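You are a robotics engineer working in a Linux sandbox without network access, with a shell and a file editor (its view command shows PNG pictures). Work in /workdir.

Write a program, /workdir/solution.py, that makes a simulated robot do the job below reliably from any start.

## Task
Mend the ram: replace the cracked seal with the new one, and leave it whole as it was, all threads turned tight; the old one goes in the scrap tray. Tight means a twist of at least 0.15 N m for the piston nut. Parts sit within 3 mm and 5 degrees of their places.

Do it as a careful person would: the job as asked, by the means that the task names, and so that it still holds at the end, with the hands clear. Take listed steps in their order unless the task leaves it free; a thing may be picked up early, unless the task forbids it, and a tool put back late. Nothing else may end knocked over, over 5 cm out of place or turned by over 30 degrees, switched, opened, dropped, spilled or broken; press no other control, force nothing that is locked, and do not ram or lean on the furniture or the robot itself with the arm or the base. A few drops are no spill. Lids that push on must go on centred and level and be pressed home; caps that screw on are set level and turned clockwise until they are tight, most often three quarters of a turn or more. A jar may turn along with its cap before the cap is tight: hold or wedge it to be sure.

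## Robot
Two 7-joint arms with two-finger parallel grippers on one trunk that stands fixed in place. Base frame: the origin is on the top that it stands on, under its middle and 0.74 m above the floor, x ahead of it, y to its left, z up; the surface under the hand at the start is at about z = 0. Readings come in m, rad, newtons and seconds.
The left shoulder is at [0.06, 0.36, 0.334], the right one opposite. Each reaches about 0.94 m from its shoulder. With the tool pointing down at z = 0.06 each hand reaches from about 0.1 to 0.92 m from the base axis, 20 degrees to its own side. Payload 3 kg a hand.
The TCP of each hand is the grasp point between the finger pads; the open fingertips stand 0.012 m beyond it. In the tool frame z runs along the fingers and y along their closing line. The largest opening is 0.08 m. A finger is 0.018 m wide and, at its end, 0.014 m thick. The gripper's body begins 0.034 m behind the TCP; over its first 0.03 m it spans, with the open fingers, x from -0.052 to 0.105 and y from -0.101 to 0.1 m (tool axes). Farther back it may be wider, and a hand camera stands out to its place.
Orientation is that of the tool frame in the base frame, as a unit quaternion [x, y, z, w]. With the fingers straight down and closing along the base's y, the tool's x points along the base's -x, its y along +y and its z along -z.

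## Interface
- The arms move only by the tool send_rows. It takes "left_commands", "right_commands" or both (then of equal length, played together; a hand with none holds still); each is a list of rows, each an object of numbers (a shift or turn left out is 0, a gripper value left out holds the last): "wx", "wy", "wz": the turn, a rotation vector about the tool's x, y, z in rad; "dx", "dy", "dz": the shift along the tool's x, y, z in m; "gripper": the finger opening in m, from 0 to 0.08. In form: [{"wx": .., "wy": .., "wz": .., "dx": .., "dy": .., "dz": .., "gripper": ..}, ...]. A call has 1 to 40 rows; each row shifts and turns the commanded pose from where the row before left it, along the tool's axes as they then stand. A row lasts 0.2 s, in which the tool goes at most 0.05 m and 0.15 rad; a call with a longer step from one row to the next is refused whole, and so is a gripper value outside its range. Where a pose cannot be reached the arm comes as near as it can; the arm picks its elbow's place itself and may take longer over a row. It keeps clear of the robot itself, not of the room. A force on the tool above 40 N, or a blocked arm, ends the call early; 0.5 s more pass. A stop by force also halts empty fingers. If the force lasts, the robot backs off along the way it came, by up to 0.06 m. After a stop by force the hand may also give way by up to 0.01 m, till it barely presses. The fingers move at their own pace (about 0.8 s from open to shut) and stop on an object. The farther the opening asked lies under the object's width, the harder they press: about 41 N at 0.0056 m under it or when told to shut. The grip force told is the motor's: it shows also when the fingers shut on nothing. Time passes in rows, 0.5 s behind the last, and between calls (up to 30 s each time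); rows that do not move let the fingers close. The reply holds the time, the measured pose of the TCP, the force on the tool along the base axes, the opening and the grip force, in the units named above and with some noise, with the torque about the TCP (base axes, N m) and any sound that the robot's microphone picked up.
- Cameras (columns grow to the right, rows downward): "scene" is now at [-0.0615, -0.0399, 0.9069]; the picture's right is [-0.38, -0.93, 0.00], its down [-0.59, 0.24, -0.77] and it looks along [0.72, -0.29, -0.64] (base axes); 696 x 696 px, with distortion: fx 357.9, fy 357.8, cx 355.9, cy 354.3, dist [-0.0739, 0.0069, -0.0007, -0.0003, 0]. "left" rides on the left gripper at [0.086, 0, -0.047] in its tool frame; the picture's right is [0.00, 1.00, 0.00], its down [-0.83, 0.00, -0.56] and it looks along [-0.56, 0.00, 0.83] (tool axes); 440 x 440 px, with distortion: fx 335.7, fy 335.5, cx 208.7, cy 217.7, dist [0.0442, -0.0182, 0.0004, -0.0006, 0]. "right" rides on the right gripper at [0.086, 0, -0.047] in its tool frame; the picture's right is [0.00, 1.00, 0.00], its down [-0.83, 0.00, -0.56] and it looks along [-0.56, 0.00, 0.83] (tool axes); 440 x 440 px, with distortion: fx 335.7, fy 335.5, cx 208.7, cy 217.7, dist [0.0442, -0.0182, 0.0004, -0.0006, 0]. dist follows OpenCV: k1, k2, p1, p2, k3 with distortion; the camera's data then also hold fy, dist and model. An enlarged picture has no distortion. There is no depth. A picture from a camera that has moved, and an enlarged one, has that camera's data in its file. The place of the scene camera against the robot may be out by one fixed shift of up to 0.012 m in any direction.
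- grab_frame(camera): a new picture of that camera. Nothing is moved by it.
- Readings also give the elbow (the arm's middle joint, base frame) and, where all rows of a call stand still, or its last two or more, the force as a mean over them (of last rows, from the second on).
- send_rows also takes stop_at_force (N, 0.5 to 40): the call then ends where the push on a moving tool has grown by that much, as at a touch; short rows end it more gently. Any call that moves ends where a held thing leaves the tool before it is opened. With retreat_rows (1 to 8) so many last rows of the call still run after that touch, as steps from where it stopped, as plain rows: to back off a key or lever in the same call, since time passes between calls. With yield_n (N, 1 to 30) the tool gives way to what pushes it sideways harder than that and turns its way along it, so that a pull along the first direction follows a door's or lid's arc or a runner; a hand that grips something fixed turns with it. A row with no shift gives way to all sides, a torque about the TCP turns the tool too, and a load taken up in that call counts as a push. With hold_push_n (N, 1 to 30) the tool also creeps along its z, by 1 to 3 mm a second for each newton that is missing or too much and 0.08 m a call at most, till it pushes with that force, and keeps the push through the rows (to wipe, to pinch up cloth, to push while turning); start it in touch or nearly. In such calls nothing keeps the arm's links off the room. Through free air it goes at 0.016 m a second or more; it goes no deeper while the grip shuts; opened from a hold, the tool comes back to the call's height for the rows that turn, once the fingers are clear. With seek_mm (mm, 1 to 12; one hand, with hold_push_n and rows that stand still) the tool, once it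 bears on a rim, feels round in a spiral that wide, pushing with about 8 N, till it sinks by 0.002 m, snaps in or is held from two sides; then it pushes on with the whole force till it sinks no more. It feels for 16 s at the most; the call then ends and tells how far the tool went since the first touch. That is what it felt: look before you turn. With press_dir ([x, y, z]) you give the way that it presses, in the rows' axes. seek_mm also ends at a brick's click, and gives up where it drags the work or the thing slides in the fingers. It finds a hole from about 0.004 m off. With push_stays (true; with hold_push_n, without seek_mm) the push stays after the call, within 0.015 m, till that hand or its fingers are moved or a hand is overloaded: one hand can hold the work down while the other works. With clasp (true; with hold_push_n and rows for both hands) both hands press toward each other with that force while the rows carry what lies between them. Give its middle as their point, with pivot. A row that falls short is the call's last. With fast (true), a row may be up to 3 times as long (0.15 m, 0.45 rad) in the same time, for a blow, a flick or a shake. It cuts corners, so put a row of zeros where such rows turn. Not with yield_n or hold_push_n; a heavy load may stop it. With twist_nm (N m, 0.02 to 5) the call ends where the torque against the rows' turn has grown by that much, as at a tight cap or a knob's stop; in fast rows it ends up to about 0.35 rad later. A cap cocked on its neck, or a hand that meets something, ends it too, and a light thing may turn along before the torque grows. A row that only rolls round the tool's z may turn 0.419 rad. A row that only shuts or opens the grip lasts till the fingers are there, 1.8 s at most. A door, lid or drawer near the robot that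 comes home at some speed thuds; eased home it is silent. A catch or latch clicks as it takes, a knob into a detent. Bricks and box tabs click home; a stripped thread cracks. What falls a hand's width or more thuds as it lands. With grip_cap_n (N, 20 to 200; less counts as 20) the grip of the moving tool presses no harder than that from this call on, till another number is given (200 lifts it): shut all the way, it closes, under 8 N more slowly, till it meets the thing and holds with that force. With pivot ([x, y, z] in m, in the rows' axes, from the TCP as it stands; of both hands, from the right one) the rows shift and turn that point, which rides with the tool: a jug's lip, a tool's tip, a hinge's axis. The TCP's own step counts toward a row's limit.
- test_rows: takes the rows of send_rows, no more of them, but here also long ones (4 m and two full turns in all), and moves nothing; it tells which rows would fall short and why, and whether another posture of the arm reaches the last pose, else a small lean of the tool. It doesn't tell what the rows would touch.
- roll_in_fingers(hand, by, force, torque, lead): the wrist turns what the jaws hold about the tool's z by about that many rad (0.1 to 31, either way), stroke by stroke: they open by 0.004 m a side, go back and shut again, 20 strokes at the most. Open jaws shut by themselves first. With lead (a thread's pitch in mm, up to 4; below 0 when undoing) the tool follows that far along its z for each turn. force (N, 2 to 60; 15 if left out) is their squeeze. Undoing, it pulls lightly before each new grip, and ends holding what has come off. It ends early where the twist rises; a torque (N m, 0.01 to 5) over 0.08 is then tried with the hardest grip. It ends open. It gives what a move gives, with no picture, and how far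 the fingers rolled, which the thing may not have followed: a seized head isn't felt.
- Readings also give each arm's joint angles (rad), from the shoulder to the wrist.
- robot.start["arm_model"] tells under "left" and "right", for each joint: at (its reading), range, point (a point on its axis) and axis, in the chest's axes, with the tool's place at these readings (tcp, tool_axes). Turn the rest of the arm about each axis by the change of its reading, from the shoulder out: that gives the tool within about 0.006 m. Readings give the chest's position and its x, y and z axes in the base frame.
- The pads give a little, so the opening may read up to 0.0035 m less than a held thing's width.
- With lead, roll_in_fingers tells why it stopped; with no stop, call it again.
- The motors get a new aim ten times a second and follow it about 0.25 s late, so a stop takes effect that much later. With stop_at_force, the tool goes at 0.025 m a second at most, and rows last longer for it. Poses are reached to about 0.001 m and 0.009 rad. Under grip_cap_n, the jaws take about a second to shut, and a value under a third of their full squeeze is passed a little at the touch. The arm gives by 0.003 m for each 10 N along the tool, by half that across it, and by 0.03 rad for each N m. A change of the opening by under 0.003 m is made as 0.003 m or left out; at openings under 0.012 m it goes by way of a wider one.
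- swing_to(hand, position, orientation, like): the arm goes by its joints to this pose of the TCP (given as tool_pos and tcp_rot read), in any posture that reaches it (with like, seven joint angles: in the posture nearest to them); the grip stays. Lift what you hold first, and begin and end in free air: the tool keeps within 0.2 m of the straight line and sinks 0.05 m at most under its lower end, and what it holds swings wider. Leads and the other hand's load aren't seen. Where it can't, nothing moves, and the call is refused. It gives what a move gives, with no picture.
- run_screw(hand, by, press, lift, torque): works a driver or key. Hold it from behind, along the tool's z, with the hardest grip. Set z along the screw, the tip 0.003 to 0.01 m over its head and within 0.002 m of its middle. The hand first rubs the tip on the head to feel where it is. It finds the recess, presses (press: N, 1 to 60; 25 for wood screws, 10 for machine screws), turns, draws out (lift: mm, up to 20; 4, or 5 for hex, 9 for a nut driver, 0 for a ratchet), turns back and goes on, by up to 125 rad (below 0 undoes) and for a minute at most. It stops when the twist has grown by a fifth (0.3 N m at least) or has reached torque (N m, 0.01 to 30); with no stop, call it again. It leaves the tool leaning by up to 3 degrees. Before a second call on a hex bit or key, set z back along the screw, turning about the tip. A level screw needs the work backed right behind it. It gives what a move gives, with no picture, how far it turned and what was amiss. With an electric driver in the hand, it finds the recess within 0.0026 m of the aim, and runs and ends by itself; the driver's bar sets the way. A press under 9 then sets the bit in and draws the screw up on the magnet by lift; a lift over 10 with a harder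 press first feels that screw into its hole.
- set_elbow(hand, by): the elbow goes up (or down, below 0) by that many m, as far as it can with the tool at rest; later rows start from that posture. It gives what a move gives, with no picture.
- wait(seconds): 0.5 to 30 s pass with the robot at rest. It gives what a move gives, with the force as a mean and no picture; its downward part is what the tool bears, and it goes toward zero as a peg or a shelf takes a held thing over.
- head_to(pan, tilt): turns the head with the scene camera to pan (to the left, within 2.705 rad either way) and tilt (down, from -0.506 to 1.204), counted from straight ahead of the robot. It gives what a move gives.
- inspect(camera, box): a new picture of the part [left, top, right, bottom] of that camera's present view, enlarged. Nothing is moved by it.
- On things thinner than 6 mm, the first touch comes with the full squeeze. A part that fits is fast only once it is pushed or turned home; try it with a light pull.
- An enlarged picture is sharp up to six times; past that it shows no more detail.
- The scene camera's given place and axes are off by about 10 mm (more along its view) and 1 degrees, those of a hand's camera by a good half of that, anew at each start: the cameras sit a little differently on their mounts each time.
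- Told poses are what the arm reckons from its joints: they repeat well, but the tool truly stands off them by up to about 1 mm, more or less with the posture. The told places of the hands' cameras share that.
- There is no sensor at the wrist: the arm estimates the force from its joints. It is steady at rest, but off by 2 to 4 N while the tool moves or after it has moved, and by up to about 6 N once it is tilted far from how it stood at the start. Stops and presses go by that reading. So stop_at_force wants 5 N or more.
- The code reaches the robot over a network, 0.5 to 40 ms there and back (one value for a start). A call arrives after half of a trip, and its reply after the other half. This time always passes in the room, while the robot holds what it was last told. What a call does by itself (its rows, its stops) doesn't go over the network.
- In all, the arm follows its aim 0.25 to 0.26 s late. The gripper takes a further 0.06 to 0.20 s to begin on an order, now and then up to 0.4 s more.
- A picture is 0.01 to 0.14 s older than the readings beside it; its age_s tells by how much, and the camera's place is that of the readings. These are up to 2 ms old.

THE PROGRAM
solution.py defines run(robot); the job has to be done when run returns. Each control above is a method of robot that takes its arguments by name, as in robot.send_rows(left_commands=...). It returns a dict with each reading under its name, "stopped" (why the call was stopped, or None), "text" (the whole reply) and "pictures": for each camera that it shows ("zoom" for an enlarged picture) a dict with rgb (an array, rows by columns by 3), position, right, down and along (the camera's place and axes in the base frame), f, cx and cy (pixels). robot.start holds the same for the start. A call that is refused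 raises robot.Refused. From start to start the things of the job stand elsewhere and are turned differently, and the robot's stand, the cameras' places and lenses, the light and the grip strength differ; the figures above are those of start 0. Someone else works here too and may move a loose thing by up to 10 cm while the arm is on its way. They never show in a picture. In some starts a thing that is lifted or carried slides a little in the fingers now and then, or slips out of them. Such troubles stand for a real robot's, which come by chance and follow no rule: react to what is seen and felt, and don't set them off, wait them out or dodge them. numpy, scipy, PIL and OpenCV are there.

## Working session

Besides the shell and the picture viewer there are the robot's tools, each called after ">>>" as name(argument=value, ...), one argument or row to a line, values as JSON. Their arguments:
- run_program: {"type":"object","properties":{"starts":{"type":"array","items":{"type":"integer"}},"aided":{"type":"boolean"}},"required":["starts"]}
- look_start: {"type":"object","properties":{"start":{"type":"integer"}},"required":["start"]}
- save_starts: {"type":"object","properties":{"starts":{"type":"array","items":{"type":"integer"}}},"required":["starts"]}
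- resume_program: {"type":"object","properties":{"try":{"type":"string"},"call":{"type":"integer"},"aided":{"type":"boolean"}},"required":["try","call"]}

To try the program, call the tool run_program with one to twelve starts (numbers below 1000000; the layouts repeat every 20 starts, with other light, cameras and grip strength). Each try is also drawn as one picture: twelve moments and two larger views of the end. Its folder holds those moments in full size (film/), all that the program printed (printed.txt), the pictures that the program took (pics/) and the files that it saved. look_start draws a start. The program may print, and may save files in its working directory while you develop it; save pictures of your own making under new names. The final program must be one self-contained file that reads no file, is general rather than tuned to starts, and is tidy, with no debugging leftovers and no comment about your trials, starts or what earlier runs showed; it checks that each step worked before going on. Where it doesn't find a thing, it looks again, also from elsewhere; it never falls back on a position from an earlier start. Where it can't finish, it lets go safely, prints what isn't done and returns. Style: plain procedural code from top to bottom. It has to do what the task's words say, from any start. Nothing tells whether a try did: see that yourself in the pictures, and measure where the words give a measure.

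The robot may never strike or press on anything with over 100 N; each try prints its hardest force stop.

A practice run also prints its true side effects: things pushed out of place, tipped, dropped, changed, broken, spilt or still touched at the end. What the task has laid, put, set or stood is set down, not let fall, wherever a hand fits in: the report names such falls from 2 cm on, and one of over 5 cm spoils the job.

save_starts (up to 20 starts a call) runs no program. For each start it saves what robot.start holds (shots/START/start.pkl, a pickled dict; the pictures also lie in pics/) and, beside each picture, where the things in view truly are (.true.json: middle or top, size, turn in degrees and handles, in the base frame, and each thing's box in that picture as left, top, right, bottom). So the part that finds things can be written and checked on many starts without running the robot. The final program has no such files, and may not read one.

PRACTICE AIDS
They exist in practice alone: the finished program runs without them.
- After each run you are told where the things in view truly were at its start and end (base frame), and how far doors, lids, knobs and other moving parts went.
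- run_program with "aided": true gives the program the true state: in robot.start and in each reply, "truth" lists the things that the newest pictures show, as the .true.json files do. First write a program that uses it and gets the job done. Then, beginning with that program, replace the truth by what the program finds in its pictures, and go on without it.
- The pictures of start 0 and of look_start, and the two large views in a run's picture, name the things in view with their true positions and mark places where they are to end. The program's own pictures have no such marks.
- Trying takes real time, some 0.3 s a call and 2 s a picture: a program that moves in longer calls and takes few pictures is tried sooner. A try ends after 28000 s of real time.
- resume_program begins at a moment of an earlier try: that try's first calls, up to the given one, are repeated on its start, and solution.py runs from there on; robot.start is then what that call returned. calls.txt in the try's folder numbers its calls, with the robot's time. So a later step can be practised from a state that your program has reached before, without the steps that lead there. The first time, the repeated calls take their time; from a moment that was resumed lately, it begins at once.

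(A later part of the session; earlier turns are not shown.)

View /tmp/searches.png

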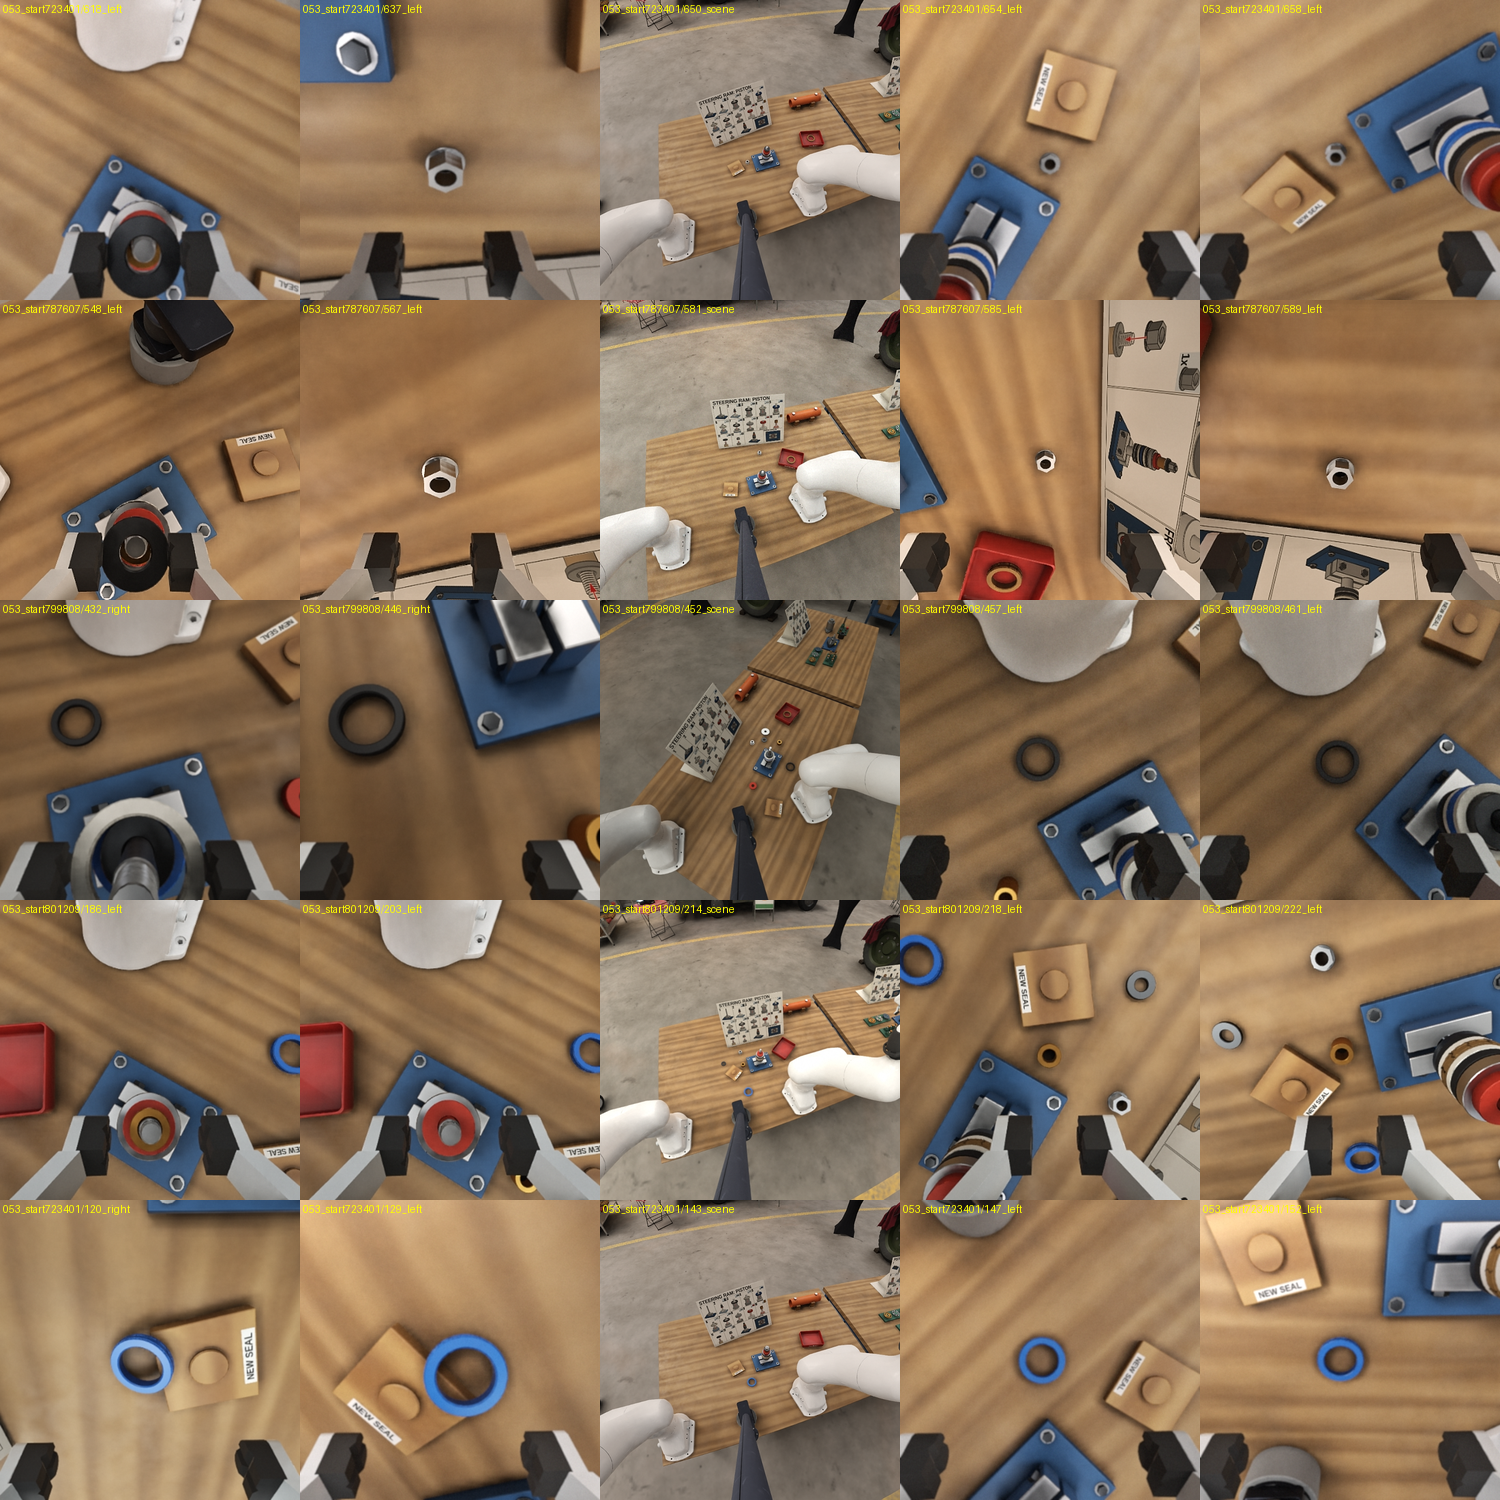

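View /tmp/stacks.png

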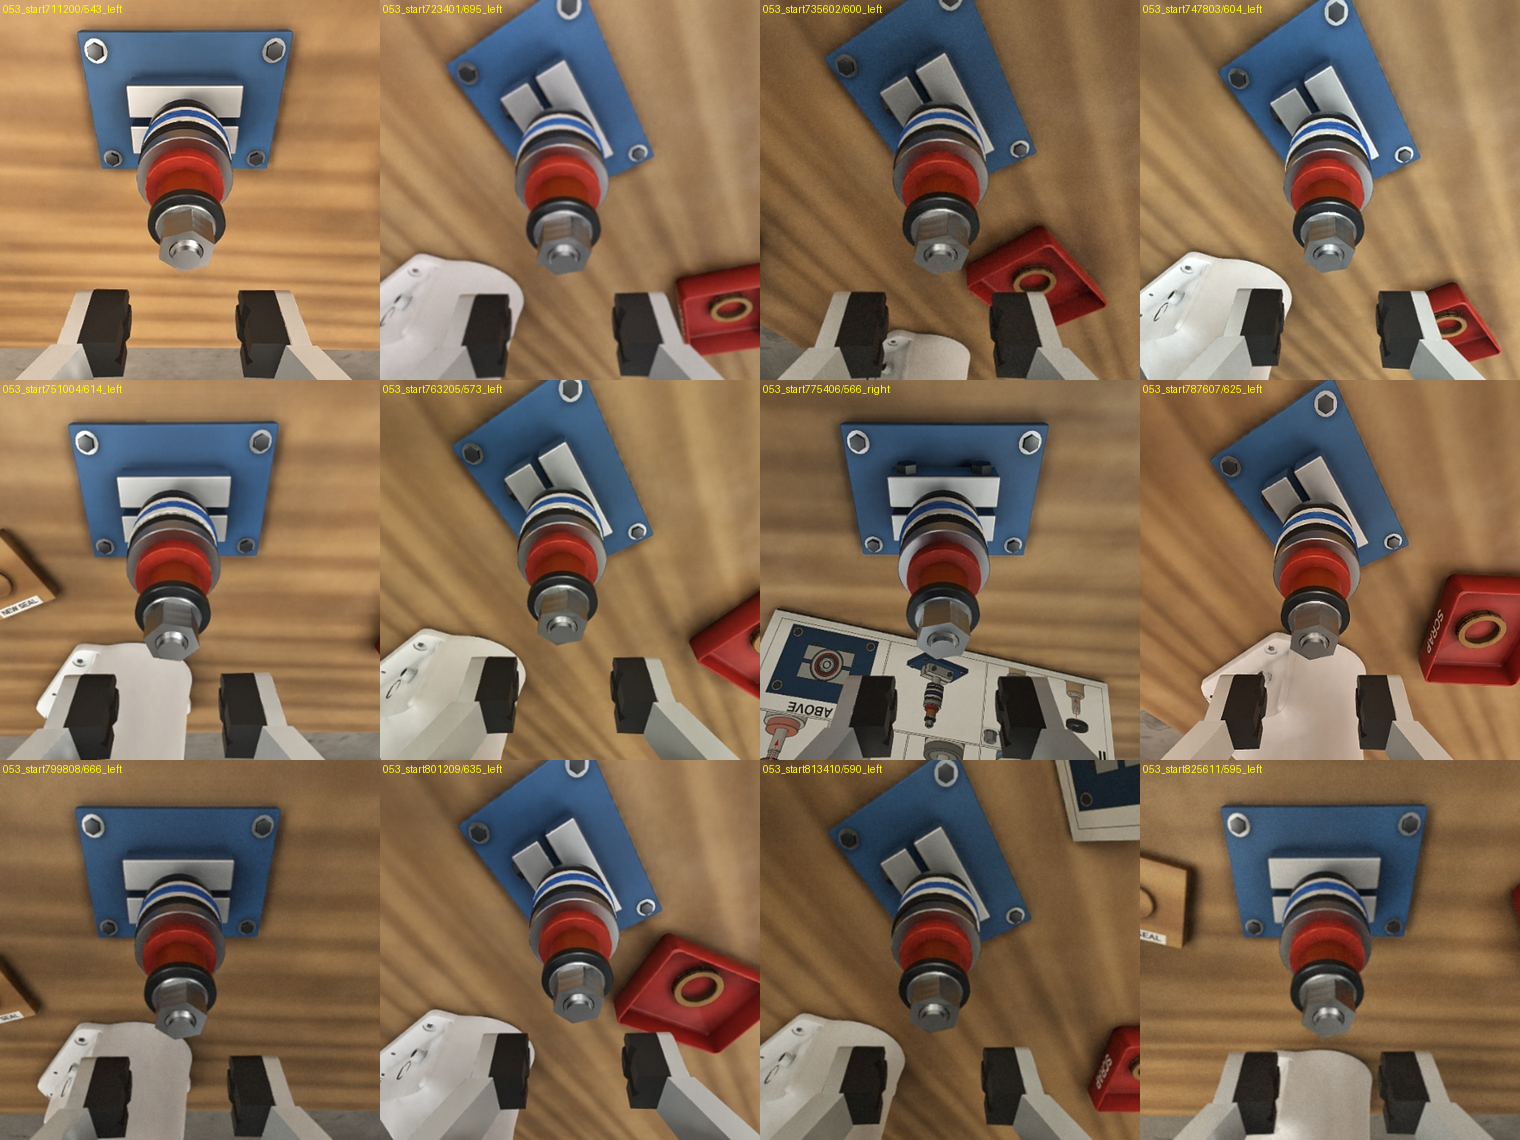

